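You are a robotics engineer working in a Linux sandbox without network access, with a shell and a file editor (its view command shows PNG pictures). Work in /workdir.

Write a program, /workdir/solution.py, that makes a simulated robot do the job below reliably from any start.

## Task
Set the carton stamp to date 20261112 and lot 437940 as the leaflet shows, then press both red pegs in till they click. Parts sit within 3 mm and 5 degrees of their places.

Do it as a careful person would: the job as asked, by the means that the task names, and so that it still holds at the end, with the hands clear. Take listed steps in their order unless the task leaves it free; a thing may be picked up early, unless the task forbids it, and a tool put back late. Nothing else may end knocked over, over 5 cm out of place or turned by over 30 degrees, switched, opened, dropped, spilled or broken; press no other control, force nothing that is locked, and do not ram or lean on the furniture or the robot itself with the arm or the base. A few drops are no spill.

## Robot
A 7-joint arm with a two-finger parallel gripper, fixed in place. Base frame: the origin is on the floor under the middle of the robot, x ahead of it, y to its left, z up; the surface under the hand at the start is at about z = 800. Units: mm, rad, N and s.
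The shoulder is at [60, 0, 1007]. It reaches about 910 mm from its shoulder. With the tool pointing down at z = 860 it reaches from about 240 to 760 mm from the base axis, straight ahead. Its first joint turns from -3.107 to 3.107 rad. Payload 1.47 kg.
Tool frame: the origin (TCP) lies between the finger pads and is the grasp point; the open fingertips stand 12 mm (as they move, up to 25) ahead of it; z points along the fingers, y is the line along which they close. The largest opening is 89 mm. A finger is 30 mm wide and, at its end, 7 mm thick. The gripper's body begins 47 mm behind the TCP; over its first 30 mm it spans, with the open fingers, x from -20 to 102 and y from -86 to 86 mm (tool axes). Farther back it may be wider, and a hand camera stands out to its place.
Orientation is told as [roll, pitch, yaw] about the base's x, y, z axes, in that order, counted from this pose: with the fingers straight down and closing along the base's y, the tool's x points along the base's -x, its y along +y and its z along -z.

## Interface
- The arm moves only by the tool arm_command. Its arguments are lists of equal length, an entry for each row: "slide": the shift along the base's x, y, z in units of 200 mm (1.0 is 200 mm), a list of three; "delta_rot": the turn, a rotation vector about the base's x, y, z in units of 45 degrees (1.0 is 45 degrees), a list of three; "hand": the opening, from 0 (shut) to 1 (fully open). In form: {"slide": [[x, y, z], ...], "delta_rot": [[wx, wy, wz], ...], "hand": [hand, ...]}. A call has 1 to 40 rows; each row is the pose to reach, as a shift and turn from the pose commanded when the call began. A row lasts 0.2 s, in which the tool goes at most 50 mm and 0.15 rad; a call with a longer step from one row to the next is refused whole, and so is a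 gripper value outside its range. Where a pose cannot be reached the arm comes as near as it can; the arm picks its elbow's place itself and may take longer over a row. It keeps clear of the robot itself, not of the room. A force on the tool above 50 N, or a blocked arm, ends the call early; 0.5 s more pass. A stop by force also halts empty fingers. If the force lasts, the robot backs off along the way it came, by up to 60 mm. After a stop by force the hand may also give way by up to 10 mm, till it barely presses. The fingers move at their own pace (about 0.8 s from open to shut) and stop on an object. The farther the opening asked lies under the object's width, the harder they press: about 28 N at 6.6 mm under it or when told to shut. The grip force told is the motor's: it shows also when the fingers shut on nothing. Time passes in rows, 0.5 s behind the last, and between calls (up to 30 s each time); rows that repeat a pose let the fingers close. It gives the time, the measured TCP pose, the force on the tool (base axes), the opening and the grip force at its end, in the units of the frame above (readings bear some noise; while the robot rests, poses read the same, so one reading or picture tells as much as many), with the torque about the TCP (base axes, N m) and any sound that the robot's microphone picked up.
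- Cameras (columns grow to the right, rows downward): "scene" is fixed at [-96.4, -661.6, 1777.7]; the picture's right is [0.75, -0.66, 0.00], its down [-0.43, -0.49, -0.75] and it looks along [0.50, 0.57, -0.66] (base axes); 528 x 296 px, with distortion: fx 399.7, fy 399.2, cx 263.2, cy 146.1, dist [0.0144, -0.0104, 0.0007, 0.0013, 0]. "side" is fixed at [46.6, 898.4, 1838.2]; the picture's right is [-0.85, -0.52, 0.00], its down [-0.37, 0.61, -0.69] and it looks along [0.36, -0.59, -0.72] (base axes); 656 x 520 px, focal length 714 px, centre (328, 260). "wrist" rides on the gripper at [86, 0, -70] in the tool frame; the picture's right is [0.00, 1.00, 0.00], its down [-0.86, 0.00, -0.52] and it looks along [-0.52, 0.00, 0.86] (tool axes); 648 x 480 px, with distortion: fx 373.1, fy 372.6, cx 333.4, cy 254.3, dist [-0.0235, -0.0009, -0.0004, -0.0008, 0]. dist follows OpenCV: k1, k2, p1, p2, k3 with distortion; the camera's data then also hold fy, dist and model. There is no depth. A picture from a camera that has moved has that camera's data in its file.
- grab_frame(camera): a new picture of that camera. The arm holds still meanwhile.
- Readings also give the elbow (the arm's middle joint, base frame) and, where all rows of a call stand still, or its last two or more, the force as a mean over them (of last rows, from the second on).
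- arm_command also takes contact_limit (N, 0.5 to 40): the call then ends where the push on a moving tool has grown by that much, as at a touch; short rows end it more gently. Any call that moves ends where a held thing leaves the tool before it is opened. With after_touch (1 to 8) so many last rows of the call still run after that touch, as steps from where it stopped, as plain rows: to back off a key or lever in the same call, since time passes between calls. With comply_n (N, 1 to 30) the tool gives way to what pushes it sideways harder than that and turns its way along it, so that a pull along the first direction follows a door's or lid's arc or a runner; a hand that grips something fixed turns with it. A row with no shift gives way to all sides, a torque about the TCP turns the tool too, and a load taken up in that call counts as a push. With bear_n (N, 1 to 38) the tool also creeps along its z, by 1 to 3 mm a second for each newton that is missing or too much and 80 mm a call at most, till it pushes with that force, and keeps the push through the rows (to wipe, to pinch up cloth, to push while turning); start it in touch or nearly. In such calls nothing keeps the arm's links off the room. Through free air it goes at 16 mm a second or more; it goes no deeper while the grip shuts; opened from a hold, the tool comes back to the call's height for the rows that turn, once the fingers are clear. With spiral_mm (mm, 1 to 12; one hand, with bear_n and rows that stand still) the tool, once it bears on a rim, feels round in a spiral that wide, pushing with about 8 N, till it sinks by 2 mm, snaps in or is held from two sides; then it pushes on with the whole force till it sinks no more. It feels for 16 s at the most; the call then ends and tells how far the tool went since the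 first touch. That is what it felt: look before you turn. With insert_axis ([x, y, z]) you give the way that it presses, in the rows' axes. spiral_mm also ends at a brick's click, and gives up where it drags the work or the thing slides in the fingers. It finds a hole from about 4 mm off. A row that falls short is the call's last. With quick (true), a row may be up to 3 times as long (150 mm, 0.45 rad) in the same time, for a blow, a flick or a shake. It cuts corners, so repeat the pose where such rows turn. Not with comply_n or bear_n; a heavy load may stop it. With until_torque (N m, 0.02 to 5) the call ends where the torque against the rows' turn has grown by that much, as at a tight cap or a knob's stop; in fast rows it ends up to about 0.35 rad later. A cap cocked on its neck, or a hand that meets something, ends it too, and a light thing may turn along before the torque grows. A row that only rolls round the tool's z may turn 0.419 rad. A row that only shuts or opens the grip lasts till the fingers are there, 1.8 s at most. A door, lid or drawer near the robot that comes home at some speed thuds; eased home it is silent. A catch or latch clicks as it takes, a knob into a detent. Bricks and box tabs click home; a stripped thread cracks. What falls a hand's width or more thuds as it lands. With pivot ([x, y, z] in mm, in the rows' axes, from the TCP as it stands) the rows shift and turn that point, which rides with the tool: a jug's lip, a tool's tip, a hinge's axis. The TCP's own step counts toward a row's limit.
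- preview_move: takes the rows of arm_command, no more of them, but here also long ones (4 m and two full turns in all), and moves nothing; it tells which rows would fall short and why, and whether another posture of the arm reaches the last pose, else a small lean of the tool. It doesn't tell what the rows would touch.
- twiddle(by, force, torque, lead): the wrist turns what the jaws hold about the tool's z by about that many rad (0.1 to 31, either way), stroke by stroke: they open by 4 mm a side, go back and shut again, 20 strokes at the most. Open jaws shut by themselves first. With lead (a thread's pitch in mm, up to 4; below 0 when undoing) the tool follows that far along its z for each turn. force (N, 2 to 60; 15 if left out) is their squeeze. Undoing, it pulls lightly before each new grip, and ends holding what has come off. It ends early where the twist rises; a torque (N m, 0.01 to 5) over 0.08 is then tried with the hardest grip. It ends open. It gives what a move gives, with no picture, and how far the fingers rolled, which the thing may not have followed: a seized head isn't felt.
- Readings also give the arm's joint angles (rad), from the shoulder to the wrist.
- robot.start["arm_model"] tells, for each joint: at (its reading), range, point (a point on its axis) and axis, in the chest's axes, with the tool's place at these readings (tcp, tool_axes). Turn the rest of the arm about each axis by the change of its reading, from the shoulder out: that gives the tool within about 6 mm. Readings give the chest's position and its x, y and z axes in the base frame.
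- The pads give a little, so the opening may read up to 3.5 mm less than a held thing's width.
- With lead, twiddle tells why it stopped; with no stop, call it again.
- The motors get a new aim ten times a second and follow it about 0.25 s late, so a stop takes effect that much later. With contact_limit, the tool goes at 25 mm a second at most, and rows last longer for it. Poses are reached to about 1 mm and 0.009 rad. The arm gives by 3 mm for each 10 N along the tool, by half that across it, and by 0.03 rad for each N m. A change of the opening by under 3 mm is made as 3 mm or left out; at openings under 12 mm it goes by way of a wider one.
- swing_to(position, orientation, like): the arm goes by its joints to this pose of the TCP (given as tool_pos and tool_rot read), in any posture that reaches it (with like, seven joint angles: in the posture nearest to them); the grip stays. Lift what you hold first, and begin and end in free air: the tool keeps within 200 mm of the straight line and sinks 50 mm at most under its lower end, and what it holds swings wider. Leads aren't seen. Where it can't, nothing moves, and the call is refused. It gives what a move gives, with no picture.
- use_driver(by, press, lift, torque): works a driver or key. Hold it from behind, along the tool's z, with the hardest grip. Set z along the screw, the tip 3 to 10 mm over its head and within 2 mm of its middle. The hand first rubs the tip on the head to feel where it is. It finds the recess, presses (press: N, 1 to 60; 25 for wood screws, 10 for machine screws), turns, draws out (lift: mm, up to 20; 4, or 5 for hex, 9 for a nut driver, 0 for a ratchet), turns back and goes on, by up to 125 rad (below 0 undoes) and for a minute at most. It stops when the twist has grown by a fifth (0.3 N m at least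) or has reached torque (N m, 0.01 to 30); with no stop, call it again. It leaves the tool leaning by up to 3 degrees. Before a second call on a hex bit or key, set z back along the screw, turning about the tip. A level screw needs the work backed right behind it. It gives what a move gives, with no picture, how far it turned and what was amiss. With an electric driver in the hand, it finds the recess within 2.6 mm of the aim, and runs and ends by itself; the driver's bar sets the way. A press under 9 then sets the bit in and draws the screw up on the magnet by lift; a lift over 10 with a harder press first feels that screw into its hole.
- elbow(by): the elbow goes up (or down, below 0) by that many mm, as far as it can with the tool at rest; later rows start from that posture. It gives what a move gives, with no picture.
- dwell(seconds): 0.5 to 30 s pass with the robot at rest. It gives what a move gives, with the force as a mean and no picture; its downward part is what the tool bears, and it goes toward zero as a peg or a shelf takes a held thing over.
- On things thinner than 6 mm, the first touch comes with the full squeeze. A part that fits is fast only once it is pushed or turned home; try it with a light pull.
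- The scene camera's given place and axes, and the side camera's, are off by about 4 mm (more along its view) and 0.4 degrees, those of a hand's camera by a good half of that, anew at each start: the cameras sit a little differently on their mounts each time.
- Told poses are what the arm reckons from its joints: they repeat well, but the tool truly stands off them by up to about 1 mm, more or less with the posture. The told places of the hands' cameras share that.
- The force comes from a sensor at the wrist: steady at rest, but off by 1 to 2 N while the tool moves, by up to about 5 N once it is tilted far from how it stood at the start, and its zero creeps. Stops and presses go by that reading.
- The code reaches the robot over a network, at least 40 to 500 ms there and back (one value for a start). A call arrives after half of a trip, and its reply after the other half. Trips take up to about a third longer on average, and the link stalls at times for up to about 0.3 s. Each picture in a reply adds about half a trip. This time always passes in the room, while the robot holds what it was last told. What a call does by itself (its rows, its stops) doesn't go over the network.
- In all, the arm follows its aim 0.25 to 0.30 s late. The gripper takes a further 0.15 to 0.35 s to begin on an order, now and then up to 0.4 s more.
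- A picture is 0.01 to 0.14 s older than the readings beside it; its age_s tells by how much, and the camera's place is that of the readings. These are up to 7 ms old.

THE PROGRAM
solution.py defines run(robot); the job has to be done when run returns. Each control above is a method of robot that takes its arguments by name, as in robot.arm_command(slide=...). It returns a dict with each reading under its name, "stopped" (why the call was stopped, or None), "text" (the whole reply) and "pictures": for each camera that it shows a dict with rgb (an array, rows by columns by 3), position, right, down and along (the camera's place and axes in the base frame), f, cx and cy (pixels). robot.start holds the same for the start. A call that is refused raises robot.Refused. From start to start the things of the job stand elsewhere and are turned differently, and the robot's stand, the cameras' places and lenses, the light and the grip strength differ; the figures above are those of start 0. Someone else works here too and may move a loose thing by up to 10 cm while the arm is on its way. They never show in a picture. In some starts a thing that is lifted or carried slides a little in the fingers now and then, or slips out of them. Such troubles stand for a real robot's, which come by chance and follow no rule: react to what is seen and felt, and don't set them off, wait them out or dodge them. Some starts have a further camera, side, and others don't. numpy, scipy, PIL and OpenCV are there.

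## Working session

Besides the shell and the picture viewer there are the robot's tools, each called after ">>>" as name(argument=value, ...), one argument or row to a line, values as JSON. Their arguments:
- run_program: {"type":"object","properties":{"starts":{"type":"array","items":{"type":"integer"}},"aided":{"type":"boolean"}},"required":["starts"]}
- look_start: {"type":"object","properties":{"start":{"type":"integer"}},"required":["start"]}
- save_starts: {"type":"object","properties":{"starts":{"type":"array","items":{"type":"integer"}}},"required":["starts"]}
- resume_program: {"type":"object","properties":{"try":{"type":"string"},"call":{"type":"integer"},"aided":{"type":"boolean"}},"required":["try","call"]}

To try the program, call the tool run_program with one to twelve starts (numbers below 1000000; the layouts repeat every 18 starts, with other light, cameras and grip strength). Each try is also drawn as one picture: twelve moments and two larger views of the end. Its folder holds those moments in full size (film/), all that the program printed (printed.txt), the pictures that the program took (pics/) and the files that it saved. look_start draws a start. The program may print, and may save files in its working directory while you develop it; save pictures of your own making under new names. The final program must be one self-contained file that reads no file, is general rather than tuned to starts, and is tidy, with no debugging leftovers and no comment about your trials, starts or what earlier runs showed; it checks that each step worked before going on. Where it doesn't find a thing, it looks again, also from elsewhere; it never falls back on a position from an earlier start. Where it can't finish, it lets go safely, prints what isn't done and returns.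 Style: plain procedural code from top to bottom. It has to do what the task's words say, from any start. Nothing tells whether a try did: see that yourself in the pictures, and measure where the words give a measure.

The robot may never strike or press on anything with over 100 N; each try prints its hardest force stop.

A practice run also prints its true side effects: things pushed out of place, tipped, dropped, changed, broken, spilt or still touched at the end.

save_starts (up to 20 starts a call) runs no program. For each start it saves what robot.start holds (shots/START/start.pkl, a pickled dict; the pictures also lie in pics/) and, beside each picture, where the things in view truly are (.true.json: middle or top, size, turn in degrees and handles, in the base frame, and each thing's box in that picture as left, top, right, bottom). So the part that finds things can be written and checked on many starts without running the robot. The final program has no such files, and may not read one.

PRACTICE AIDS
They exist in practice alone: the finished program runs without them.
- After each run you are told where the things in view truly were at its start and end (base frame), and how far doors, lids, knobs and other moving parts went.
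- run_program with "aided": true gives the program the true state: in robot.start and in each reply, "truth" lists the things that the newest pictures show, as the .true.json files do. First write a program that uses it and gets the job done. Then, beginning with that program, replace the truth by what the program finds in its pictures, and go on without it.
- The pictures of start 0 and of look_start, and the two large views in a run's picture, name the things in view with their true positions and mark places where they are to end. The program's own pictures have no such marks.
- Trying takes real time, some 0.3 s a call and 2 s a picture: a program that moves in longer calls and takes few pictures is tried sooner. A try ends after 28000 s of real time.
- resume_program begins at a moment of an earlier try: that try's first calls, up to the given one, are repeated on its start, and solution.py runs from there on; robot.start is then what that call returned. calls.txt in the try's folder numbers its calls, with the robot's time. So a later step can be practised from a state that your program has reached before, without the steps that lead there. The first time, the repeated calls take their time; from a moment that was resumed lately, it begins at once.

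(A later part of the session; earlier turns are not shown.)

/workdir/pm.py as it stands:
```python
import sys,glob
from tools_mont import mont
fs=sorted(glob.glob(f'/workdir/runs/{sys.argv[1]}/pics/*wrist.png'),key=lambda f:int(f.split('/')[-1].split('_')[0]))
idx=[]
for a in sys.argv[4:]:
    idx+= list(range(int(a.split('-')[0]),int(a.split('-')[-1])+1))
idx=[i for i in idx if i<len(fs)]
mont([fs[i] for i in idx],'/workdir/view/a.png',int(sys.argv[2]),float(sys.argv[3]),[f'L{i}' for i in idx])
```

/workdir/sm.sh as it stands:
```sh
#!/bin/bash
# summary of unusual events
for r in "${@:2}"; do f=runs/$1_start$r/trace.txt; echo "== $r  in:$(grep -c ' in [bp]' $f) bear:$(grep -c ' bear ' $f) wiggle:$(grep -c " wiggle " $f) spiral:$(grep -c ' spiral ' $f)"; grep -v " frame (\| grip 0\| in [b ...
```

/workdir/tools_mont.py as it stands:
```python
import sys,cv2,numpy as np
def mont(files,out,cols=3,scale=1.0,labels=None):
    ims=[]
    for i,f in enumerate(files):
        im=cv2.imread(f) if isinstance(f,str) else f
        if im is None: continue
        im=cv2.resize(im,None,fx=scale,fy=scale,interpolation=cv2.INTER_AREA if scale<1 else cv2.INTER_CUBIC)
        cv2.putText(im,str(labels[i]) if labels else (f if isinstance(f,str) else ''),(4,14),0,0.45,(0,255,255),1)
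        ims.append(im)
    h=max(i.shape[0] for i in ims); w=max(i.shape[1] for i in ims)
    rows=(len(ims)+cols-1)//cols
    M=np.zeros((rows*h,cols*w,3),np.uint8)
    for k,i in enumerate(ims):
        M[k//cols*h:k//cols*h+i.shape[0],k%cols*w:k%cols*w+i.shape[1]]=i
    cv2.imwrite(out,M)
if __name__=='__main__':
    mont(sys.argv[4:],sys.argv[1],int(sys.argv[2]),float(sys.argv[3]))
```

>>> run_program(
  starts=[191,202,206,207,208,209,210,211,212,215],
)

```text
start 191: the program ran to its end; ended at 736 s after 454 calls; force stops 0; side effects: none; picture: runs/022_start191/film.png
truly, at the start (base frame, mm): brass stamp frame middle [613.0, 66.0, 817.0], turned -90.0 degrees; number two type block middle [543.0, 251.0, 815.0], turned -59.0 degrees; number zero type block middle [673.0, 478.0, 815.0], turned -137.0 degrees; number two type block middle [728.0, 143.0, 815.0], turned -58.0 degrees; number six type block middle [687.0, -296.0, 815.0], turned -120.0 degrees; number one type block middle [492.0, 333.0, 815.0], turned -71.0 degrees; number one type block middle [736.0, 95.0, 815.0], turned 140.0 degrees; number one type block middle [737.0, 378.0, 815.0], turned 157.0 degrees; number two type block middle [507.0, 442.0, 815.0], turned 76.0 degrees; number four type block middle [472.0, 34.0, 815.0], turned 58.0 degrees; number three type block middle [601.0, 496.0, 815.0], turned -177.0 degrees; number seven type block middle [491.0, -163.0, 815.0], turned 6.0 degrees; number nine type block middle [515.0, -21.0, 815.0], turned -52.0 degrees; number four type block middle [521.0, -82.0, 815.0], turned -1.0 degrees; number zero type block middle [669.0, 231.0, 814.0], turned 164.0 degrees; red locking peg middle [436.0, 224.0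, 810.0], turned 86.0 degrees
truly, at the end (base frame, mm): brass stamp frame middle [613.0, 66.0, 817.0], turned -90.0 degrees; number two type block middle [644.0, 114.0, 820.0], turned -90.0 degrees; number zero type block middle [644.0, 138.0, 820.0], turned -90.0 degrees; number two type block middle [644.0, 162.0, 820.0], turned -90.0 degrees; number six type block middle [644.0, 90.0, 820.0], turned -90.0 degrees; number one type block middle [644.0, 66.0, 820.0], turned -90.0 degrees; number one type block middle [644.0, 18.0, 820.0], turned -90.0 degrees; number one type block middle [644.0, 42.0, 820.0], turned -90.0 degrees; number two type block middle [644.0, -6.0, 820.0], turned -90.0 degrees; number four type block middle [588.0, 114.0, 820.0], turned -90.0 degrees; number three type block middle [588.0, 90.0, 820.0], turned -91.0 degrees; number seven type block middle [588.0, 66.0, 820.0], turned -90.0 degrees; number nine type block middle [588.0, 42.0, 820.0], turned -90.0 degrees; number four type block middle [588.0, 18.0, 820.0], turned -90.0 degrees; number zero type block middle [588.0, -6.0, 820.0], turned -90.0 degrees; red locking peg middle [644.0, -30.0, 825.0], turned -91.0 degrees
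The stamp is set to date 20261112 and lot 437940, and both pegs have clicked.

start 202: the program ran to its end; ended at 731 s after 402 calls; force stops 0; side effects: none; picture: runs/022_start202/film.png
truly, at the start (base frame, mm): brass stamp frame middle [370.0, 43.0, 817.0], turned -90.0 degrees; number two type block middle [683.0, 278.0, 815.0], turned 77.0 degrees; number zero type block middle [666.0, 125.0, 815.0], turned -10.0 degrees; number two type block middle [504.0, 275.0, 815.0], turned 0.0 degrees; number six type block middle [658.0, -31.0, 815.0], turned 26.0 degrees; number one type block middle [503.0, 207.0, 822.0], turned 40.0 degrees; number one type block middle [690.0, -131.0, 815.0], turned -163.0 degrees; number one type block middle [601.0, -39.0, 815.0], turned -131.0 degrees; number two type block middle [736.0, -82.0, 815.0], turned -154.0 degrees; number four type block middle [542.0, -24.0, 815.0], turned -153.0 degrees; number three type block middle [699.0, 344.0, 815.0], turned 99.0 degrees; number seven type block middle [684.0, -82.0, 815.0], turned -148.0 degrees; number nine type block middle [481.0, -127.0, 815.0], turned -11.0 degrees; number four type block middle [577.0, -161.0, 815.0], turned -43.0 degrees; number zero type block middle [739.0, 150.0, 815.0], turned 88.0 degrees; red locking peg middle [704.0, 24.0, 810.0], turned 87.0 degrees
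truly, at the end (base frame, mm): brass stamp frame middle [370.0, 43.0, 817.0], turned -90.0 degrees; number two type block middle [401.0, -29.0, 820.0], turned -90.0 degrees; number zero type block middle [401.0, 115.0, 820.0], turned -90.0 degrees; number two type block middle [401.0, 139.0, 820.0], turned -90.0 degrees; number six type block middle [401.0, 67.0, 820.0], turned -90.0 degrees; number one type block middle [401.0, 43.0, 820.0], turned -90.0 degrees; number one type block middle [401.0, -5.0, 820.0], turned -90.0 degrees; number one type block middle [402.0, 19.0, 820.0], turned -90.0 degrees; number two type block middle [401.0, 91.0, 820.0], turned -90.0 degrees; number four type block middle [345.0, 91.0, 820.0], turned -90.0 degrees; number three type block middle [345.0, 67.0, 820.0], turned -90.0 degrees; number seven type block middle [345.0, 43.0, 820.0], turned -88.0 degrees; number nine type block middle [345.0, 19.0, 820.0], turned -90.0 degrees; number four type block middle [345.0, -5.0, 820.0], turned -90.0 degrees; number zero type block middle [345.0, -29.0, 820.0], turned -90.0 degrees; red locking peg middle [401.0, -53.0, 825.0], turned -88.0 degrees
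The stamp is set to date 20261112 and lot 437940, and both pegs have clicked.

start 206: the program ran to its end; ended at 744 s after 477 calls; force stops 1, the hardest at 60 N; side effects: none; picture: runs/022_start206/film.png
truly, at the start (base frame, mm): brass stamp frame middle [628.0, 114.0, 817.0], turned -89.0 degrees; number two type block middle [597.0, 543.0, 815.0], turned -161.0 degrees; number zero type block middle [691.0, 508.0, 815.0], turned 44.0 degrees; number two type block middle [364.0, 236.0, 815.0], turned 24.0 degrees; number six type block middle [772.0, 51.0, 815.0], turned -180.0 degrees; number one type block middle [532.0, 110.0, 815.0], turned 85.0 degrees; number one type block middle [683.0, 277.0, 815.0], turned 94.0 degrees; number one type block middle [727.0, 236.0, 815.0], turned -104.0 degrees; number two type block middle [501.0, 294.0, 815.0], turned -50.0 degrees; number four type block middle [462.0, -50.0, 815.0], turned -175.0 degrees; number three type block middle [502.0, 394.0, 810.0], turned -147.0 degrees; number seven type block middle [434.0, 23.0, 815.0], turned -48.0 degrees; number nine type block middle [732.0, 185.0, 815.0], turned -173.0 degrees; number four type block middle [773.0, -168.0, 815.0], turned -11.0 degrees; number zero type block middle [460.0, 432.0, 815.0], turned 134.0 degrees; red locking peg middle [413.0, 152.0, 810.0], turned -179.0 degrees
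truly, at the end (base frame, mm): brass stamp frame middle [628.0, 114.0, 817.0], turned -89.0 degrees; number two type block middle [660.0, 42.0, 820.0], turned -89.0 degrees; number zero type block middle [604.0, 42.0, 820.0], turned -88.0 degrees; number two type block middle [658.0, 162.0, 820.0], turned -89.0 degrees; number six type block middle [658.0, 138.0, 820.0], turned -89.0 degrees; number one type block middle [659.0, 115.0, 820.0], turned -89.0 degrees; number one type block middle [660.0, 66.0, 820.0], turned -89.0 degrees; number one type block middle [659.0, 90.0, 820.0], turned -89.0 degrees; number two type block middle [657.0, 211.0, 820.0], turned -89.0 degrees; number four type block middle [602.0, 162.0, 820.0], turned -89.0 degrees; number three type block middle [602.0, 137.0, 820.0], turned -89.0 degrees; number seven type block middle [603.0, 113.0, 820.0], turned -89.0 degrees; number nine type block middle [603.0, 90.0, 820.0], turned -89.0 degrees; number four type block middle [604.0, 66.0, 820.0], turned -89.0 degrees; number zero type block middle [658.0, 187.0, 820.0], turned -89.0 degrees; red locking peg middle [605.0, 18.0, 825.0], turned -89.0 degrees
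The stamp is set to date 20261112 and lot 437940, and both pegs have clicked.

start 207: the program ran to its end; ended at 794 s after 450 calls; force stops 1, the hardest at 50 N; side effects: none; picture: runs/022_start207/film.png
truly, at the start (base frame, mm): brass stamp frame middle [565.0, 316.0, 817.0], turned -43.0 degrees; number two type block middle [374.0, 290.0, 815.0], turned 139.0 degrees; number zero type block middle [219.0, 381.0, 815.0], turned 10.0 degrees; number two type block middle [253.0, 451.0, 815.0], turned 96.0 degrees; number six type block middle [766.0, -11.0, 815.0], turned 123.0 degrees; number one type block middle [371.0, 372.0, 815.0], turned -91.0 degrees; number one type block middle [164.0, 480.0, 815.0], turned 119.0 degrees; number one type block middle [560.0, 484.0, 815.0], turned 78.0 degrees; number two type block middle [454.0, 280.0, 815.0], turned -86.0 degrees; number four type block middle [624.0, 445.0, 815.0], turned 67.0 degrees; number three type block middle [492.0, 487.0, 810.0], turned -39.0 degrees; number seven type block middle [484.0, 177.0, 815.0], turned 160.0 degrees; number nine type block middle [486.0, 110.0, 815.0], turned 171.0 degrees; number four type block middle [863.0, 296.0, 815.0], turned 122.0 degrees; number zero type block middle [446.0, 647.0, 815.0], turned 124.0 degrees; red locking peg middle [434.0, 214.0, 810.0], turned 8.0 degrees
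truly, at the end (base frame, mm): brass stamp frame middle [565.0, 316.0, 817.0], turned -43.0 degrees; number two type block middle [550.0, 371.0, 820.0], turned -43.0 degrees; number zero type block middle [601.0, 248.0, 820.0], turned -43.0 degrees; number two type block middle [639.0, 290.0, 820.0], turned -43.0 degrees; number six type block middle [568.0, 354.0, 820.0], turned -43.0 degrees; number one type block middle [604.0, 322.0, 820.0], turned -42.0 degrees; number one type block middle [621.0, 306.0, 820.0], turned -43.0 degrees; number one type block middle [586.0, 338.0, 820.0], turned -43.0 degrees; number two type block middle [515.0, 403.0, 820.0], turned -42.0 degrees; number four type block middle [512.0, 330.0, 820.0], turned -43.0 degrees; number three type block middle [530.0, 314.0, 820.0], turned -44.0 degrees; number seven type block middle [547.0, 297.0, 820.0], turned -43.0 degrees; number nine type block middle [565.0, 281.0, 820.0], turned -43.0 degrees; number four type block middle [583.0, 265.0, 820.0], turned -43.0 degrees; number zero type block middle [533.0, 387.0, 820.0], turned -43.0 degrees; red locking peg middle [619.0, 232.0, 825.0], turned 137.0 degrees
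The stamp is set to date 20261112 and lot 437940, and both pegs have clicked.

start 208: the program ran to its end; ended at 824 s after 472 calls; force stops 0; side effects: none; picture: runs/022_start208/film.png
truly, at the start (base frame, mm): brass stamp frame middle [683.0, 59.0, 817.0], turned -2.0 degrees; number two type block middle [618.0, 357.0, 815.0], turned -178.0 degrees; number zero type block middle [404.0, 96.0, 815.0], turned 93.0 degrees; number two type block middle [454.0, -75.0, 815.0], turned 109.0 degrees; number six type block middle [523.0, -85.0, 815.0], turned 7.0 degrees; number one type block middle [550.0, 166.0, 815.0], turned -138.0 degrees; number one type block middle [621.0, 154.0, 821.0], turned 9.0 degrees; number one type block middle [402.0, 160.0, 815.0], turned -179.0 degrees; number two type block middle [553.0, -146.0, 815.0], turned -124.0 degrees; number four type block middle [457.0, -134.0, 815.0], turned -2.0 degrees; number three type block middle [699.0, -72.0, 815.0], turned 46.0 degrees; number seven type block middle [534.0, -339.0, 815.0], turned -13.0 degrees; number nine type block middle [601.0, -44.0, 815.0], turned -173.0 degrees; number four type block middle [668.0, -404.0, 815.0], turned -147.0 degrees; number zero type block middle [826.0, 204.0, 815.0], turned -56.0 degrees; red locking peg middle [813.0, -166.0, 810.0], turned -114.0 degrees
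truly, at the end (base frame, mm): brass stamp frame middle [683.0, 59.0, 817.0], turned -2.0 degrees; number two type block middle [756.0, 87.0, 820.0], turned -2.0 degrees; number zero type block middle [612.0, 93.0, 820.0], turned -2.0 degrees; number two type block middle [636.0, 91.0, 820.0], turned -2.0 degrees; number six type block middle [660.0, 91.0, 820.0], turned -2.0 degrees; number one type block middle [732.0, 88.0, 820.0], turned -3.0 degrees; number one type block middle [684.0, 90.0, 820.0], turned -2.0 degrees; number one type block middle [708.0, 88.0, 820.0], turned -2.0 degrees; number two type block middle [589.0, 93.0, 820.0], turned -2.0 degrees; number four type block middle [634.0, 36.0, 820.0], turned -2.0 degrees; number three type block middle [658.0, 35.0, 820.0], turned -2.0 degrees; number seven type block middle [682.0, 34.0, 820.0], turned -3.0 degrees; number nine type block middle [706.0, 32.0, 820.0], turned -2.0 degrees; number four type block middle [730.0, 32.0, 820.0], turned -2.0 degrees; number zero type block middle [755.0, 31.0, 820.0], turned -2.0 degrees; red locking peg middle [779.0, 30.0, 825.0], turned 177.0 degrees
The stamp is set to date 20261112 and lot 437940, and both pegs have clicked.

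start 209: the program ran to its end; ended at 730 s after 452 calls; force stops 0; side effects: none; picture: runs/022_start209/film.png
truly, at the start (base frame, mm): brass stamp frame middle [613.0, 66.0, 817.0], turned -90.0 degrees; number two type block middle [543.0, 251.0, 815.0], turned -59.0 degrees; number zero type block middle [673.0, 478.0, 815.0], turned -137.0 degrees; number two type block middle [728.0, 143.0, 815.0], turned -58.0 degrees; number six type block middle [687.0, -296.0, 815.0], turned -120.0 degrees; number one type block middle [492.0, 333.0, 815.0], turned -71.0 degrees; number one type block middle [736.0, 95.0, 815.0], turned 140.0 degrees; number one type block middle [737.0, 378.0, 815.0], turned 157.0 degrees; number two type block middle [507.0, 442.0, 815.0], turned 76.0 degrees; number four type block middle [472.0, 34.0, 815.0], turned 58.0 degrees; number three type block middle [601.0, 496.0, 815.0], turned -177.0 degrees; number seven type block middle [491.0, -163.0, 815.0], turned 6.0 degrees; number nine type block middle [515.0, -21.0, 815.0], turned -52.0 degrees; number four type block middle [521.0, -82.0, 815.0], turned -1.0 degrees; number zero type block middle [669.0, 231.0, 814.0], turned 164.0 degrees; red locking peg middle [436.0, 224.0, 810.0], turned 86.0 degrees
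truly, at the end (base frame, mm): brass stamp frame middle [613.0, 66.0, 817.0], turned -90.0 degrees; number two type block middle [644.0, 114.0, 820.0], turned -90.0 degrees; number zero type block middle [644.0, 138.0, 820.0], turned -90.0 degrees; number two type block middle [645.0, 162.0, 820.0], turned -90.0 degrees; number six type block middle [644.0, 90.0, 820.0], turned -90.0 degrees; number one type block middle [644.0, 42.0, 820.0], turned -90.0 degrees; number one type block middle [644.0, 66.0, 820.0], turned -89.0 degrees; number one type block middle [644.0, 18.0, 820.0], turned -90.0 degrees; number two type block middle [644.0, -6.0, 820.0], turned -90.0 degrees; number four type block middle [588.0, 114.0, 820.0], turned -90.0 degrees; number three type block middle [588.0, 90.0, 820.0], turned -91.0 degrees; number seven type block middle [588.0, 66.0, 820.0], turned -90.0 degrees; number nine type block middle [588.0, 42.0, 820.0], turned -90.0 degrees; number four type block middle [588.0, 18.0, 820.0], turned -90.0 degrees; number zero type block middle [588.0, -6.0, 820.0], turned -90.0 degrees; red locking peg middle [644.0, -30.0, 825.0], turned -89.0 degrees
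The stamp is set to date 20261112 and lot 437940, and both pegs have clicked.

start 210: the program ran to its end; ended at 972 s after 572 calls; force stops 1, the hardest at 50 N; side effects: none; picture: runs/022_start210/film.png
truly, at the start (base frame, mm): brass stamp frame middle [763.0, 21.0, 817.0], turned -94.0 degrees; number two type block middle [552.0, -46.0, 815.0], turned -32.0 degrees; number zero type block middle [518.0, 170.0, 815.0], turned 94.0 degrees; number two type block middle [607.0, 454.0, 815.0], turned -34.0 degrees; number six type block middle [601.0, 88.0, 815.0], turned -67.0 degrees; number one type block middle [851.0, 269.0, 815.0], turned -168.0 degrees; number one type block middle [645.0, -42.0, 815.0], turned -137.0 degrees; number one type block middle [654.0, 167.0, 815.0], turned 40.0 degrees; number two type block middle [642.0, 401.0, 810.0], turned -83.0 degrees; number four type block middle [685.0, -317.0, 815.0], turned 109.0 degrees; number three type block middle [730.0, 360.0, 821.0], turned 118.0 degrees; number seven type block middle [770.0, -346.0, 815.0], turned -133.0 degrees; number nine type block middle [602.0, -90.0, 815.0], turned -74.0 degrees; number four type block middle [544.0, -163.0, 815.0], turned -49.0 degrees; number zero type block middle [613.0, 30.0, 815.0], turned 66.0 degrees; red locking peg middle [538.0, 95.0, 810.0], turned 162.0 degrees
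truly, at the end (base frame, mm): brass stamp frame middle [802.0, 9.0, 817.0], turned -97.0 degrees; number two type block middle [844.0, 101.0, 820.0], turned -97.0 degrees; number zero type block middle [768.0, -59.0, 820.0], turned -97.0 degrees; number two type block middle [838.0, 53.0, 820.0], turned -97.0 degrees; number six type block middle [835.0, 29.0, 820.0], turned -97.0 degrees; number one type block middle [827.0, -42.0, 820.0], turned -97.0 degrees; number one type block middle [832.0, 6.0, 820.0], turned -97.0 degrees; number one type block middle [829.0, -18.0, 820.0], turned -97.0 degrees; number two type block middle [823.0, -66.0, 820.0], turned -97.0 degrees; number four type block middle [771.0, -35.0, 820.0], turned -97.0 degrees; number three type block middle [780.0, 36.0, 820.0], turned -97.0 degrees; number seven type block middle [777.0, 12.0, 820.0], turned -97.0 degrees; number nine type block middle [774.0, -11.0, 820.0], turned -97.0 degrees; number four type block middle [783.0, 60.0, 820.0], turned -97.0 degrees; number zero type block middle [841.0, 77.0, 820.0], turned -97.0 degrees; red locking peg middle [821.0, -90.0, 826.0], turned -97.0 degrees
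The stamp is set to date 20261112 and lot 437940, and both pegs have clicked.

start 211: the program ran to its end; ended at 775 s after 488 calls; force stops 0; side effects: none; picture: runs/022_start211/film.png
truly, at the start (base frame, mm): brass stamp frame middle [556.0, 330.0, 817.0], turned -45.0 degrees; number two type block middle [705.0, 314.0, 815.0], turned 115.0 degrees; number zero type block middle [277.0, 331.0, 815.0], turned -97.0 degrees; number two type block middle [442.0, 435.0, 818.0], turned 27.0 degrees; number six type block middle [729.0, 277.0, 815.0], turned 131.0 degrees; number one type block middle [416.0, 207.0, 815.0], turned -21.0 degrees; number one type block middle [429.0, 267.0, 815.0], turned -170.0 degrees; number one type block middle [357.0, 343.0, 815.0], turned -139.0 degrees; number two type block middle [281.0, 646.0, 815.0], turned 18.0 degrees; number four type block middle [547.0, 155.0, 815.0], turned 86.0 degrees; number three type block middle [490.0, 247.0, 815.0], turned 35.0 degrees; number seven type block middle [624.0, -17.0, 815.0], turned -48.0 degrees; number nine type block middle [358.0, 187.0, 815.0], turned -9.0 degrees; number four type block middle [888.0, 207.0, 815.0], turned 164.0 degrees; number zero type block middle [328.0, 485.0, 821.0], turned -137.0 degrees; red locking peg middle [552.0, 554.0, 810.0], turned 169.0 degrees
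truly, at the end (base frame, mm): brass stamp frame middle [556.0, 330.0, 817.0], turned -45.0 degrees; number two type block middle [544.0, 386.0, 820.0], turned -45.0 degrees; number zero type block middle [277.0, 331.0, 815.0], turned -97.0 degrees; number two type block middle [442.0, 435.0, 818.0], turned 27.0 degrees; number six type block middle [561.0, 369.0, 820.0], turned -44.0 degrees; number one type block middle [596.0, 335.0, 820.0], turned -45.0 degrees; number one type block middle [579.0, 352.0, 820.0], turned -45.0 degrees; number one type block middle [612.0, 318.0, 820.0], turned -45.0 degrees; number two type block middle [510.0, 420.0, 820.0], turned -45.0 degrees; number four type block middle [547.0, 155.0, 815.0], turned 86.0 degrees; number three type block middle [490.0, 247.0, 815.0], turned 35.0 degrees; number seven type block middle [624.0, -17.0, 815.0], turned -48.0 degrees; number nine type block middle [358.0, 187.0, 815.0], turned -9.0 degrees; number four type block middle [888.0, 207.0, 815.0], turned 164.0 degrees; number zero type block middle [527.0, 403.0, 820.0], turned -45.0 degrees; red locking peg middle [552.0, 554.0, 810.0], turned 169.0 degrees
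Stopped: no block 2 was found
Not done, by row and pocket: date 8, lot 3, lot 4, lot 5, lot 6, lot 7, lot 8, date 9, lot 9

start 212: the program ran to its end; ended at 892 s after 521 calls; force stops 0; side effects: none; picture: runs/022_start212/film.png
truly, at the start (base frame, mm): brass stamp frame middle [592.0, -2.0, 817.0], turned -86.0 degrees; number two type block middle [635.0, 140.0, 810.0], turned 94.0 degrees; number zero type block middle [641.0, 261.0, 821.0], turned 7.0 degrees; number two type block middle [407.0, 118.0, 815.0], turned -167.0 degrees; number six type block middle [726.0, -146.0, 815.0], turned 163.0 degrees; number one type block middle [464.0, 349.0, 815.0], turned 62.0 degrees; number one type block middle [575.0, 139.0, 810.0], turned -89.0 degrees; number one type block middle [660.0, 389.0, 815.0], turned 154.0 degrees; number two type block middle [475.0, 19.0, 815.0], turned -15.0 degrees; number four type block middle [543.0, -161.0, 815.0], turned -12.0 degrees; number three type block middle [722.0, -57.0, 815.0], turned 84.0 degrees; number seven type block middle [628.0, -412.0, 815.0], turned 174.0 degrees; number nine type block middle [498.0, -102.0, 815.0], turned 179.0 degrees; number four type block middle [334.0, -179.0, 815.0], turned -77.0 degrees; number zero type block middle [703.0, 178.0, 821.0], turned -69.0 degrees; red locking peg middle [483.0, -206.0, 810.0], turned 156.0 degrees
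truly, at the end (base frame, mm): brass stamp frame middle [592.0, -2.0, 817.0], turned -86.0 degrees; number two type block middle [629.0, -72.0, 820.0], turned -86.0 degrees; number zero type block middle [573.0, -75.0, 820.0], turned -86.0 degrees; number two type block middle [619.0, 49.0, 820.0], turned -86.0 degrees; number six type block middle [621.0, 25.0, 820.0], turned -85.0 degrees; number one type block middle [623.0, 0.0, 820.0], turned -85.0 degrees; number one type block middle [627.0, -47.0, 820.0], turned -86.0 degrees; number one type block middle [625.0, -23.0, 820.0], turned -86.0 degrees; number two type block middle [616.0, 96.0, 820.0], turned -86.0 degrees; number four type block middle [564.0, 44.0, 820.0], turned -86.0 degrees; number three type block middle [565.0, 20.0, 820.0], turned -86.0 degrees; number seven type block middle [567.0, -4.0, 820.0], turned -86.0 degrees; number nine type block middle [570.0, -28.0, 820.0], turned -86.0 degrees; number four type block middle [571.0, -52.0, 820.0], turned -86.0 degrees; number zero type block middle [617.0, 72.0, 820.0], turned -86.0 degrees; red locking peg middle [575.0, -100.0, 825.0], turned -85.0 degrees
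The stamp is set to date 20261112 and lot 437940, and both pegs have clicked.

start 215: the program ran to its end; ended at 723 s after 456 calls; force stops 0; side effects: none; picture: runs/022_start215/film.png
truly, at the start (base frame, mm): brass stamp frame middle [380.0, 365.0, 817.0], turned 31.0 degrees; number two type block middle [413.0, 614.0, 815.0], turned 61.0 degrees; number zero type block middle [264.0, 699.0, 821.0], turned -128.0 degrees; number two type block middle [175.0, 620.0, 821.0], turned 120.0 degrees; number six type block middle [620.0, 119.0, 815.0], turned -139.0 degrees; number one type block middle [201.0, 780.0, 815.0], turned -78.0 degrees; number one type block middle [356.0, 514.0, 815.0], turned 108.0 degrees; number one type block middle [285.0, 815.0, 815.0], turned 0.0 degrees; number two type block middle [379.0, 588.0, 815.0], turned 58.0 degrees; number four type block middle [427.0, 149.0, 815.0], turned -140.0 degrees; number three type block middle [551.0, 473.0, 815.0], turned 43.0 degrees; number seven type block middle [506.0, 211.0, 815.0], turned -131.0 degrees; number nine type block middle [641.0, 202.0, 815.0], turned 57.0 degrees; number four type block middle [535.0, 71.0, 815.0], turned 86.0 degrees; number zero type block middle [173.0, 438.0, 815.0], turned 26.0 degrees; red locking peg middle [100.0, 477.0, 810.0], turned -118.0 degrees
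truly, at the end (base frame, mm): brass stamp frame middle [380.0, 365.0, 817.0], turned 31.0 degrees; number two type block middle [323.0, 367.0, 820.0], turned 31.0 degrees; number zero type block middle [454.0, 380.0, 820.0], turned 31.0 degrees; number two type block middle [426.0, 428.0, 820.0], turned 31.0 degrees; number six type block middle [344.0, 379.0, 820.0], turned 31.0 degrees; number one type block middle [385.0, 404.0, 820.0], turned 30.0 degrees; number one type block middle [364.0, 391.0, 820.0], turned 29.0 degrees; number one type block middle [405.0, 416.0, 820.0], turned 31.0 degrees; number two type block middle [282.0, 342.0, 820.0], turned 31.0 degrees; number four type block middle [434.0, 367.0, 820.0], turned 31.0 degrees; number three type block middle [372.0, 331.0, 820.0], turned 31.0 degrees; number seven type block middle [393.0, 343.0, 820.0], turned 30.0 degrees; number nine type block middle [413.0, 356.0, 820.0], turned 31.0 degrees; number four type block middle [351.0, 319.0, 820.0], turned 31.0 degrees; number zero type block middle [302.0, 355.0, 820.0], turned 31.0 degrees; red locking peg middle [475.0, 392.0, 825.0], turned -149.0 degrees
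The stamp is set to date 20261112 and lot 437940, and both pegs have clicked.
```

```bash
cd /workdir && N=45 ./sm.sh 022 211; grep -n "dragged\|refound\|lost" runs/022_start210/trace.txt | cut -c1-150; grep -h -B4 -A3 "force on the tool.*above\|too high\|50 N" runs/022_start206/trace.txt | cut -c1-170 | head -20
```

```text
== 211  in:7 bear:0 wiggle:0 spiral:0
240s L44 examine block None [ 654. -308. 814.]
252s L48 examine block None [ 727. -279. 814.]
269s L52 not identified block [ 727. -279. 814.]
269s L52 examine block None [ 669. -260. 814.]
280s L56 examine block None [ 736. -227. 814.]
295s L60 examine block None [ 784. -369. 814.]
309s L64 identify block None [0.1 0.09 0.09 0.09 0.09 0.08] 96 [ 802.6 -371.5 823.6] [-0.55 -0.83 -0.01
309s L64 not identified block [ 784. -369. 814.]
309s L64 examine block None [ 662. -299. 814.]
327s L68 examine block None [ 701. -238. 814.]
338s L72 examine block None [ 886. -114. 814.]
347s L76 examine block None [ 832. -161. 814.]
360s L80 examine block None [ 837. -111. 814.]
371s L84 examine block None [ 793. -152. 814.]
383s L88 examine block None [ 715. -215. 814.]
394s L92 examine block None [ 485. -249. 814.]
407s L96 examine block None [ 442. -208. 814.]
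420s L100 identify block None [-0.25 -0.32 -0.32 -0.32 -0.36 -0.36] 96 [ 431.1 -189.7 809.1] [ 0.82 0.5
420s L100 not identified block [ 442. -208. 814.]
420s L100 examine block None [ 381. -157. 814.]
439s L104 examine block None [ 336. -125. 814.]
451s L108 not identified block [ 336. -125. 814.]
451s L108 examine block None [ 398. -178. 814.]
464s L112 examine block None [ 302. -107. 814.]
472s L115 SWING REFUSED [334. -87. 923.] [ 270. -126. 922.] [-0.117, -0.302, 0.0, 2.466, -0.25, 1.319, -
479s L116 identify block None [0.13 0.12 0.12 0.12 0.11 0.11] 96 [ 291.2 -114.8 820.9] [-0.01 0.79 0.6
479s L116 not identified block [ 302. -107. 814.]
479s L116 examine block None [ 361. -291. 814.]
498s L120 not identified block [ 361. -291. 814.]
498s L120 examine block None [ 361. -183. 814.]
511s L124 examine block None [ 301. -146. 814.]
522s L128 examine block None [ 378. -168. 814.]
534s L132 not identified block [ 378. -168. 814.]
534s L132 examine block None [ 266. -183. 814.]
545s L136 examine block None [ 256. -312. 814.]
558s L140 examine block None [ 268. -250. 814.]
560s L141 SWING REFUSED [ 269. -219. 925.] [ 266. -212. 922.] [-0.721, -0.654, 0.002, 2.773, -0.185, 0.
570s L143 SWING REFUSED [ 306. -248. 923.] [ 230. -251. 922.] [-0.604, -0.089, -0.033, 2.257, -0.248, 1
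576s L144 examine block None [ 407. -190. 814.]
585s L148 examine block None [ 412. -235. 814.]
598s L152 examine block None [ 398. -191. 814.]
610s L156 not identified block [ 398. -191. 814.]
610s L156 examine block None [ 458. -259. 814.]
624s L160 identify block None [0.21 0.19 0.18 0.16 0.15 0.14] 96 [ 487.7 -287.6 872.7] [-1. -0.04 0. 
624s L160 not identified block [ 458. -259. 814.]
19:82s L17 frame lost 0.17 [0.21 0.16 0.15 0.16 0.17 0.14 0.16 0.12 0.17]
20:82s L17 frame lost 0.14 [0.18 0.14 0.12 0.16 0.19 0.15 0.14 0.15 0.1 ]
21:82s L17 frame lost 0.18 [0.22 0.19 0.13 0.15 0.12 0.16 0.12 0.13 0.11]
23:94s L20 refound 0.78 [ 1.7 -0.4]
24:118s L21 dragged [-103.    -1.4   -0. ] [-1.003e+02 -1.000e-01 -3.000e-01] [8.7, 0.6, -0.1]
25:126s L23 frame lost 0.45 [0.49 0.3  0.34 0.31 0.33 0.26 0.3  0.23 0.25]
26:126s L23 frame lost 0.14 [0.17 0.17 0.1  0.18 0.11 0.18 0.11 0.15 0.11]
28:139s L26 refound 0.82 [0.4 1.1]
29:157s L27 dragged [-33.   -0.6  -0. ] [-30.   -1.1  -0.1] [9.3, -0.1, 0.2]
226:905s L133 dragged [93.3 -0.6 -0. ] [32.1 -0.6 -3. ] [4.5, 2.5, 0.8]
228:927s L136 dragged [68.3  0.6 -0. ] [41.6  1.5 -1.9] [-11.0, 1.8, 1.7]
230:950s L139 dragged [37.  1. -0.] [18.8  1.9 -0.7] [-6.5, 2.2, 2.2]
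```

```bash
cd /workdir && N=16 ./sm.sh 022 191 202 206 207 208 209 210 212 215; python3 src/t22.py '022*'
```

```text
== 191  in:16 bear:3 wiggle:0 spiral:0
182s L34 frame lost 0.69 [0.7 0.41 0.5 0.45 0.53 0.35 0.7 0.44 0.8 ]
190s L37 refound 0.83 [-0.6 0.9]
223s L42 frame lost 0.61 [0.62 0.42 0.47 0.41 0.46 0.35 0.52 0.42 0.72]
231s L45 refound 0.78 [-0.8 0.7]
318s L57 examine block 3 [603. 495. 814.]
402s L72 SLID 0.57 [ 3.8 0.4 -4. ] [ 0. -3.4 0.1]
442s L77 examine block None [670. 230. 814.]
454s L81 identify block None [0.71 0.7 0.47 0.46 0.46 0.45] 16 [669.3 230.2 814.5] [0.02 1. 0.01]
482s L84 examine block None [500. 140. 815.]
== 202  in:16 bear:11 wiggle:13 spiral:1
== 206  in:16 bear:4 wiggle:2 spiral:0
288s L49 examine block None [501. 394. 814.]
301s L53 identify block 3 [0.75 0.75 0.39 0.39 0.14 0.06] 16 [501.4 394.6 809.3] [-1. 0.02 -0.02]
395s L67 examine block 9 [732. 185. 814.]
439s L76 take 4 0.62 False [-0.3 0. 0. ] [ 772. -167. 812.] lean 10 open 41
439s L76 examine block 4 [ 772. -167. 812.]
== 207  in:16 bear:5 wiggle:5 spiral:0
317s L49 examine block None [490. 485. 814.]
331s L53 identify block 3 [0.88 0.88 0.52 0.51 0.17 0.16] 16 [491.6 487.2 809.8] [-1. 0.02 -0.03]
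== 208  in:16 bear:3 wiggle:1 spiral:0
662s L96 gripped 0.28 [ 0. -0. 0.2] [-0.3 0.3 -0.1] [ 0.2 0.6 -0.5] [ 0.1 0.2 -0.3] 16.0
782s L110 gripped 0.25 [-0. -0. -0.2] [-0.1 -0.1 -0. ] [-0. 0.1 0.1] [-0. 0.1 -0.1] 16.0
== 209  in:16 bear:3 wiggle:7 spiral:1
404s L65 examine block None [670. 233. 814.]
418s L69 identify block None [0.67 0.66 0.63 0.62 0.5 0.5 ] 96 [668.8 231. 813.5] [ 0.01 1. -0. ]
448s L72 examine block None [500. 170. 815.]
== 210  in:16 bear:2 wiggle:10 spiral:2
70s L14 bad width 0.0
82s L17 frame lost 0.17 [0.21 0.16 0.15 0.16 0.17 0.14 0.16 0.12 0.17]
82s L17 frame lost 0.14 [0.18 0.14 0.12 0.16 0.19 0.15 0.14 0.15 0.1 ]
82s L17 frame lost 0.18 [0.22 0.19 0.13 0.15 0.12 0.16 0.12 0.13 0.11]
94s L20 refound 0.78 [ 1.7 -0.4]
118s L21 dragged [-103. -1.4 -0. ] [-1.003e+02 -1.000e-01 -3.000e-01] [8.7, 0.6, -0.1]
126s L23 frame lost 0.45 [0.49 0.3 0.34 0.31 0.33 0.26 0.3 0.23 0.25]
126s L23 frame lost 0.14 [0.17 0.17 0.1 0.18 0.11 0.18 0.11 0.15 0.11]
139s L26 refound 0.82 [0.4 1.1]
157s L27 dragged [-33. -0.6 -0. ] [-30. -1.1 -0.1] [9.3, -0.1, 0.2]
356s L60 examine block None [639. 400. 814.]
370s L64 identify block 2 [0.84 0.84 0.37 0.35 0.34 0.24] 16 [642. 400.9 809.6] [ 1. 0.02 -0.03]
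453s L77 SLID 0.6 [-0.7 0. 3.1] [ 0.2 -0.5 0.1]
745s L120 SLID 0.65 [-4. -0. 3.8] [ 0. 2.9 -0.2]
820s L128 SLID 0.59 [-0.4 0. 4. ] [-0. 23.1 -0. ]
835s L130 gripped 0.29 [ 0. -0. -0.] [ 0. 0.2 -0. ] [-0.3 0.1 -0. ] [0.2 0.2 0. ] 15.9
== 212  in:16 bear:3 wiggle:0 spiral:0
118s L22 bad width 0.0
239s L41 examine block None [574. 139. 814.]
253s L45 identify block None [0.71 0.7 0.36 0.34 0.33 0.33] 16 [574.9 138.7 809. ] [-1. 0.01 0.02]
312s L51 examine block None [470. 320. 815.]
348s L59 examine block None [633. 140. 814.]
361s L63 identify block None [0.73 0.72 0.4 0.39 0.34 0.3 ] 16 [634.7 139.2 809.1] [-1. 0.01 0.04]
420s L69 examine block None [470. 290. 815.]
== 215  in:16 bear:8 wiggle:5 spiral:0
165s L32 SLID 0.8 [-0.5 0. -0.1] [-0.2 1.3 0.1]
313s L51 SLID 0.78 [ 1.1 -0. 1. ] [-0.3 0.2 -0. ]
534s L84 LOST None [243. 460. 885.] 
022* block 133 direct 109 bear 24 spiral 0
  sits [-0.07  0.1  -0.14] [0.25 0.2  0.28]
   direct first [-0.01  0.2  -0.28] [0.38 0.31 0.47] last [-0.01  0.2  -0.28] [0.38 0.31 0.47]
   hit first [-0.15  0.17  9.88] [0.62 0.26 0.95] last [-0.17  0.1   3.39] [0.58 0.25 4.84]
022* peg 18 direct 0 bear 14 spiral 4
  sits [ 0.01  0.45 -0.08] [0.29 0.18 0.24]
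   hit first [-0.04  0.52  9.97] [0.28 0.31 0.89] last [-0.15  0.46  6.23] [0.82 0.39 2.25]
```

```bash
cd /workdir && grep -n "force" runs/022_start206/trace.txt | grep -v "as much as was asked" | cut -c1-260 | head -5; head -22 runs/022_start211/trace.txt | cut -c1-140; grep -c "new block" runs/022_start211/trace.txt; grep "SEARCH\|44[0-9]\. *43[0-9]\." runs/022_start211/trace.txt | cut -c1-140; python3 pm.py 022_start211 4 0.6 1-12
```

```text
172:626s L104 press [ 0.3 -0.6  0.1] [ 0.3 -0.5  1.5] [-0.5, -0.6, 0.7] [0.13, 0.2, -0.01] ['heard: snap', 'stops so far: 1, the hardest at 60 N', 'stopped in row 2: the force on the tool passed its limit at 60 N (the readings are from after the stop); the com
0s L0 find_frame [556. 337.] 2.74 2
22s L9 find_frame [556. 328.] 7.07 9
22s L9 leaflet [657. 519.] [ 3. -1.] 3.05 0.69
22s L9 board [381. 494.] 4.54
22s L9 board [735. 155.] 4.12
22s L9 carton [[211. 711.]] 1.87 25
38s L13 frame [556.8 330.3] [0.86 0.86 0.86 0.86 0.87 0.86 0.86] [-2.2 -1.4  0.5] [0.05 0.14]
38s L13 new peg [608. 431. 814.] 518
38s L13 new peg [548. 553. 814.] 534
38s L13 new block [ 654. -308.  814.] 1299
38s L13 board [735. 155.] 5.5
38s L13 board [383. 522.] 2.67
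38s L13 carton [[208. 707.]] 2.99 40
38s L13 parts 9 1 0 1 2 0 6 5 8 8 4 4 5 7 7? 3 1 2 peg? peg? block?
55s L14 take 2 0.83 True [ 0.1 -0.1  0. ] [705. 314. 814.] lean 10 open 32
60s L15 gripped 0.48 [0. 0. 0.] [0.5 0.2 0.1] [0.3 0.4 0.3] [-0.1  0.1 -0. ] 19.9
67s L16 grip 0.54 0.48 0.1 [-0. -0. -0.]
70s L16 down [ 0.3  0.5 -0.7] [-0.6, -0.1, 1.9] lean 10 0
78s L17 take 2 0.81 True [ 0. -0.  0.] [282. 646. 815.] lean 0 open 41
86s L18 gripped 0.71 [0. 0. 0.] [ 0.   0.2 -0. ] [ 0.  -0.2  0.2] [-0.2  0.1 -0. ] 27.9
91s L19 grip 0.65 0.71 0.0 [-0.  0.  0.]
91s L19 frame (30.5, 0) 0.83 [-0.2 -0.2  0.1]
131
```

View /workdir/view/a.png

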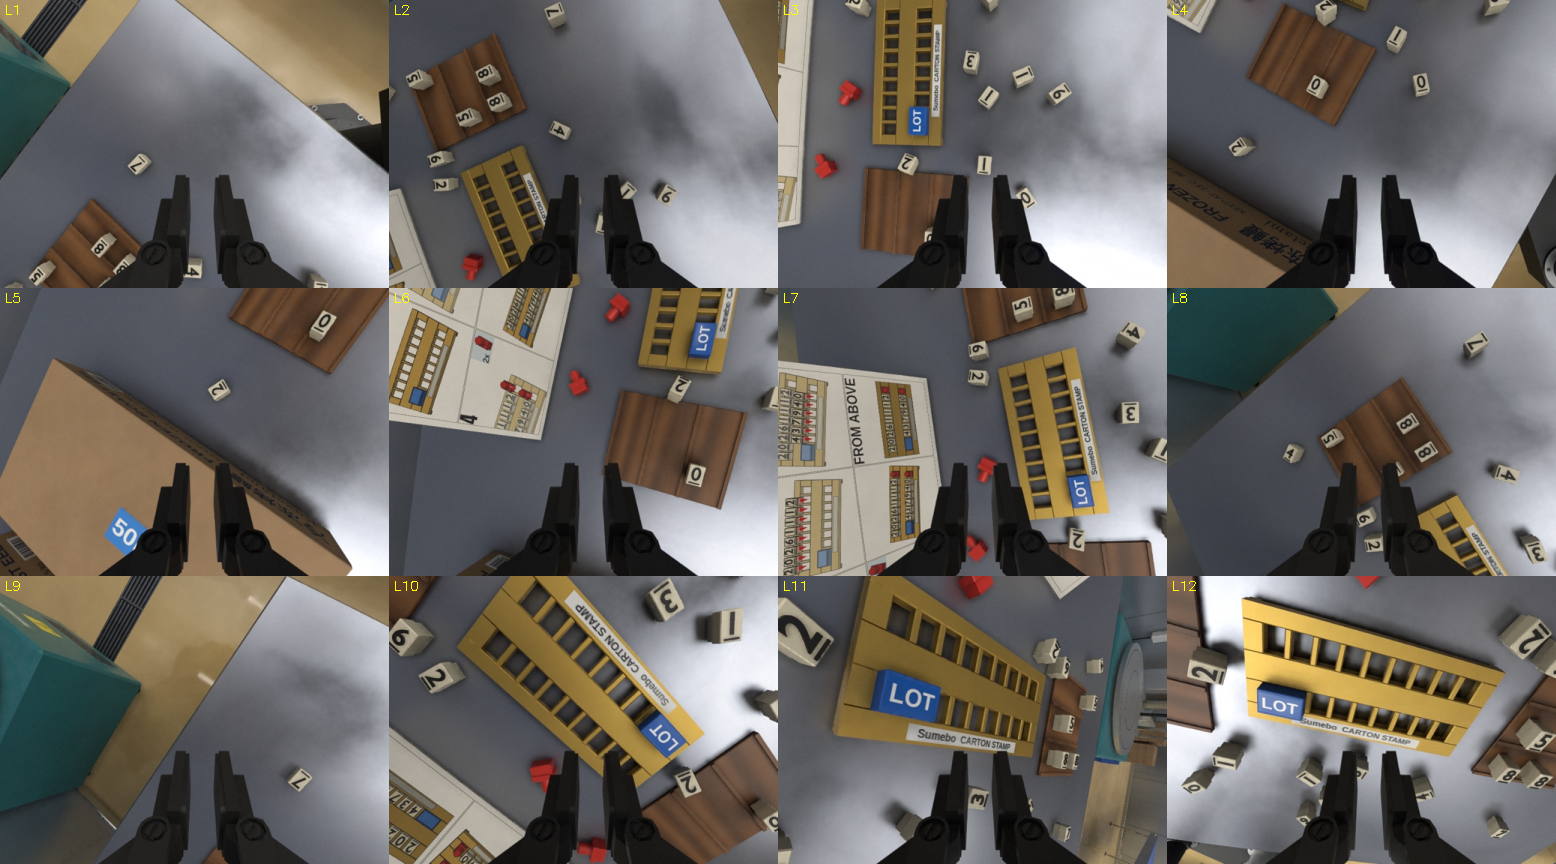

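```bash
cd /workdir && python3 pm.py 022_start211 4 0.55 45 47 49 53 57 61 69 73 93 101 117 137
```

```text
(no output)
```

View /workdir/view/a.png

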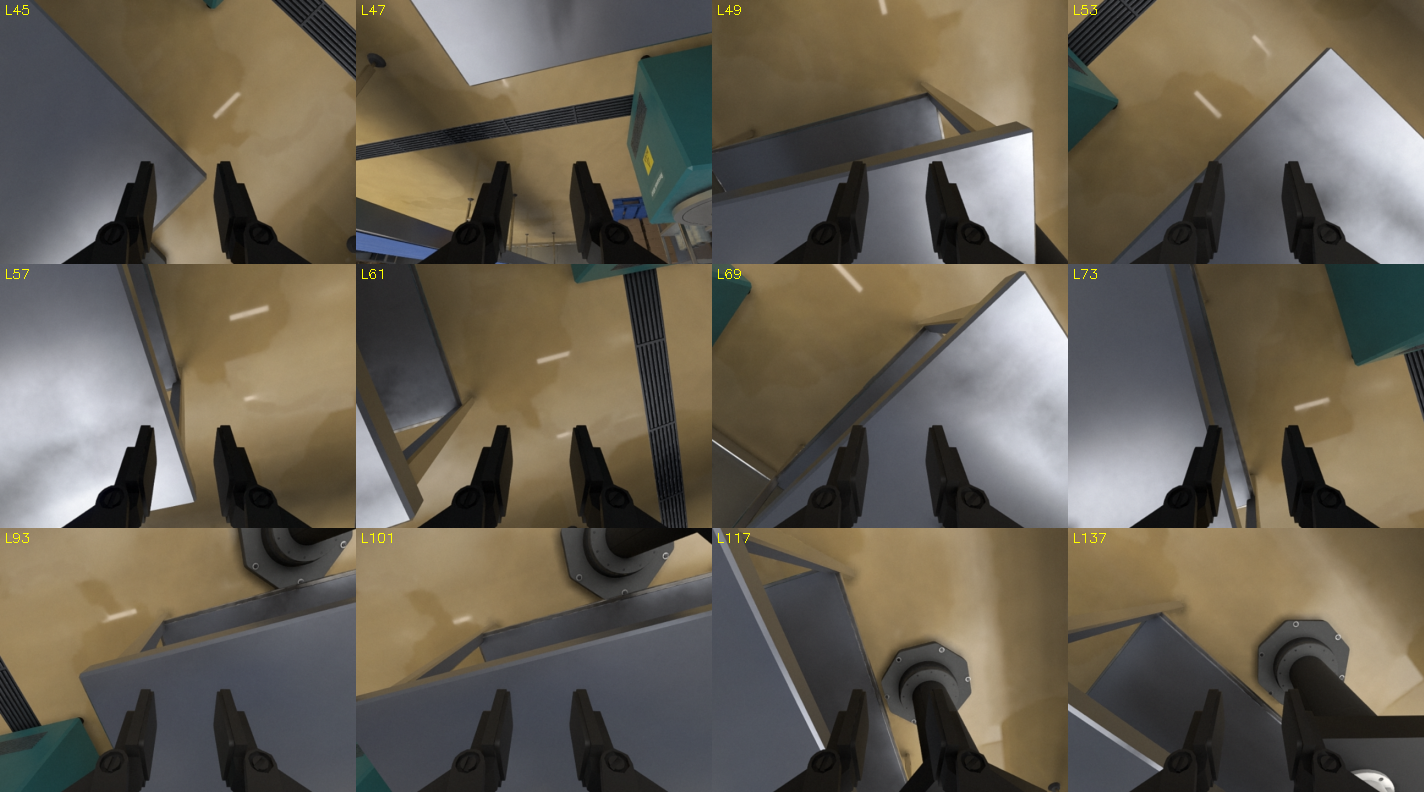

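```bash
cd /workdir && cat src/t28.py; ls shots | head -40 | tr '\n' ' '; ls shots/0 shots/0/pics
```

```text
# offline survey on recorded views with the current solution.py
exec(open('/workdir/src/replay.py').read())
import re,time
def load_views(run_,upto):
    L=loadall(f'/workdir/runs/{run_}/replies.pkl'); P=pics(run_)[1:]; V=[]; rep=L[0]
    for n,k,r in L[1:]:
        if n=='grab_frame':
            r['pictures']['wrist']['rgb']=cv2.imread(P.pop(0))[:,:,::-1].copy()
            v=make_view(r['pictures']['wrist']); v.fingers=finger_shape(v.pose@np.linalg.inv(world.mount),rep['grip_width']); V.append(v)
            if len(V)==upto: break
        elif not r.get('refused'): rep=r
    return V
def offline_survey(run_,since=0):
    g=globals(); exec(compile(open('/workdir/solution.py').read(),'sol','exec'),g); g['REPLAY']=[since]
    tr=open(f'/workdir/runs/{run_}/trace.txt').read()
    a=int(re.search(r'L(\d+) leaflet',tr).group(1)); b=int(re.search(r'L(\d+) frame \[',tr).group(1))
    begin(Fake(run_,1e9)); V=load_views(run_,b)
    g['overview']=lambda *x: V[max(0,a-9):a]; g['views_of']=lambda *x: V[a:b]; g['set_opening']=lambda o:None
    survey(); return V
if __name__=='__main__' and sys.argv[0].endswith('t28.py'):
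  for run_ in sys.argv[1:]:
    t=time.time(); V=offline_survey(run_,1e9)
    F=lambda t:f"{t.kind[0]}({t.pose[0,3]:.0f},{t.pose[1,3]:.0f},{np.degrees(np.arctan2(t.pose[1,0],t.pose[0,0]))%180:.0f})"
    builtins.print(run_,int(run_.split('start')[1])%18,*[F(t) for t in world.furniture+[world.leaflet] if t],world.camera_error[:3,3].round(1),f"{np.mean([fit_share(world.frame,v) for v in V[-4:]]):.2f}",''.join(sorted(p.digit or p.kind[0] for p in world.parts)),sum(not p.sure for p in world.parts),f'{time.time()-t:.0f}s',flush=True)
0 1 10 108 11 12 126 13 14 15 16 17 18 19 2 3 30 31 36 4 5 54 6 7 72 8 9 90 shots/0:
pics
start.pkl

shots/0/pics:
000_scene.json
000_scene.png
000_scene.true.json
000_side.json
000_side.png
000_side.true.json
000_wrist.json
000_wrist.png
000_wrist.true.json
```

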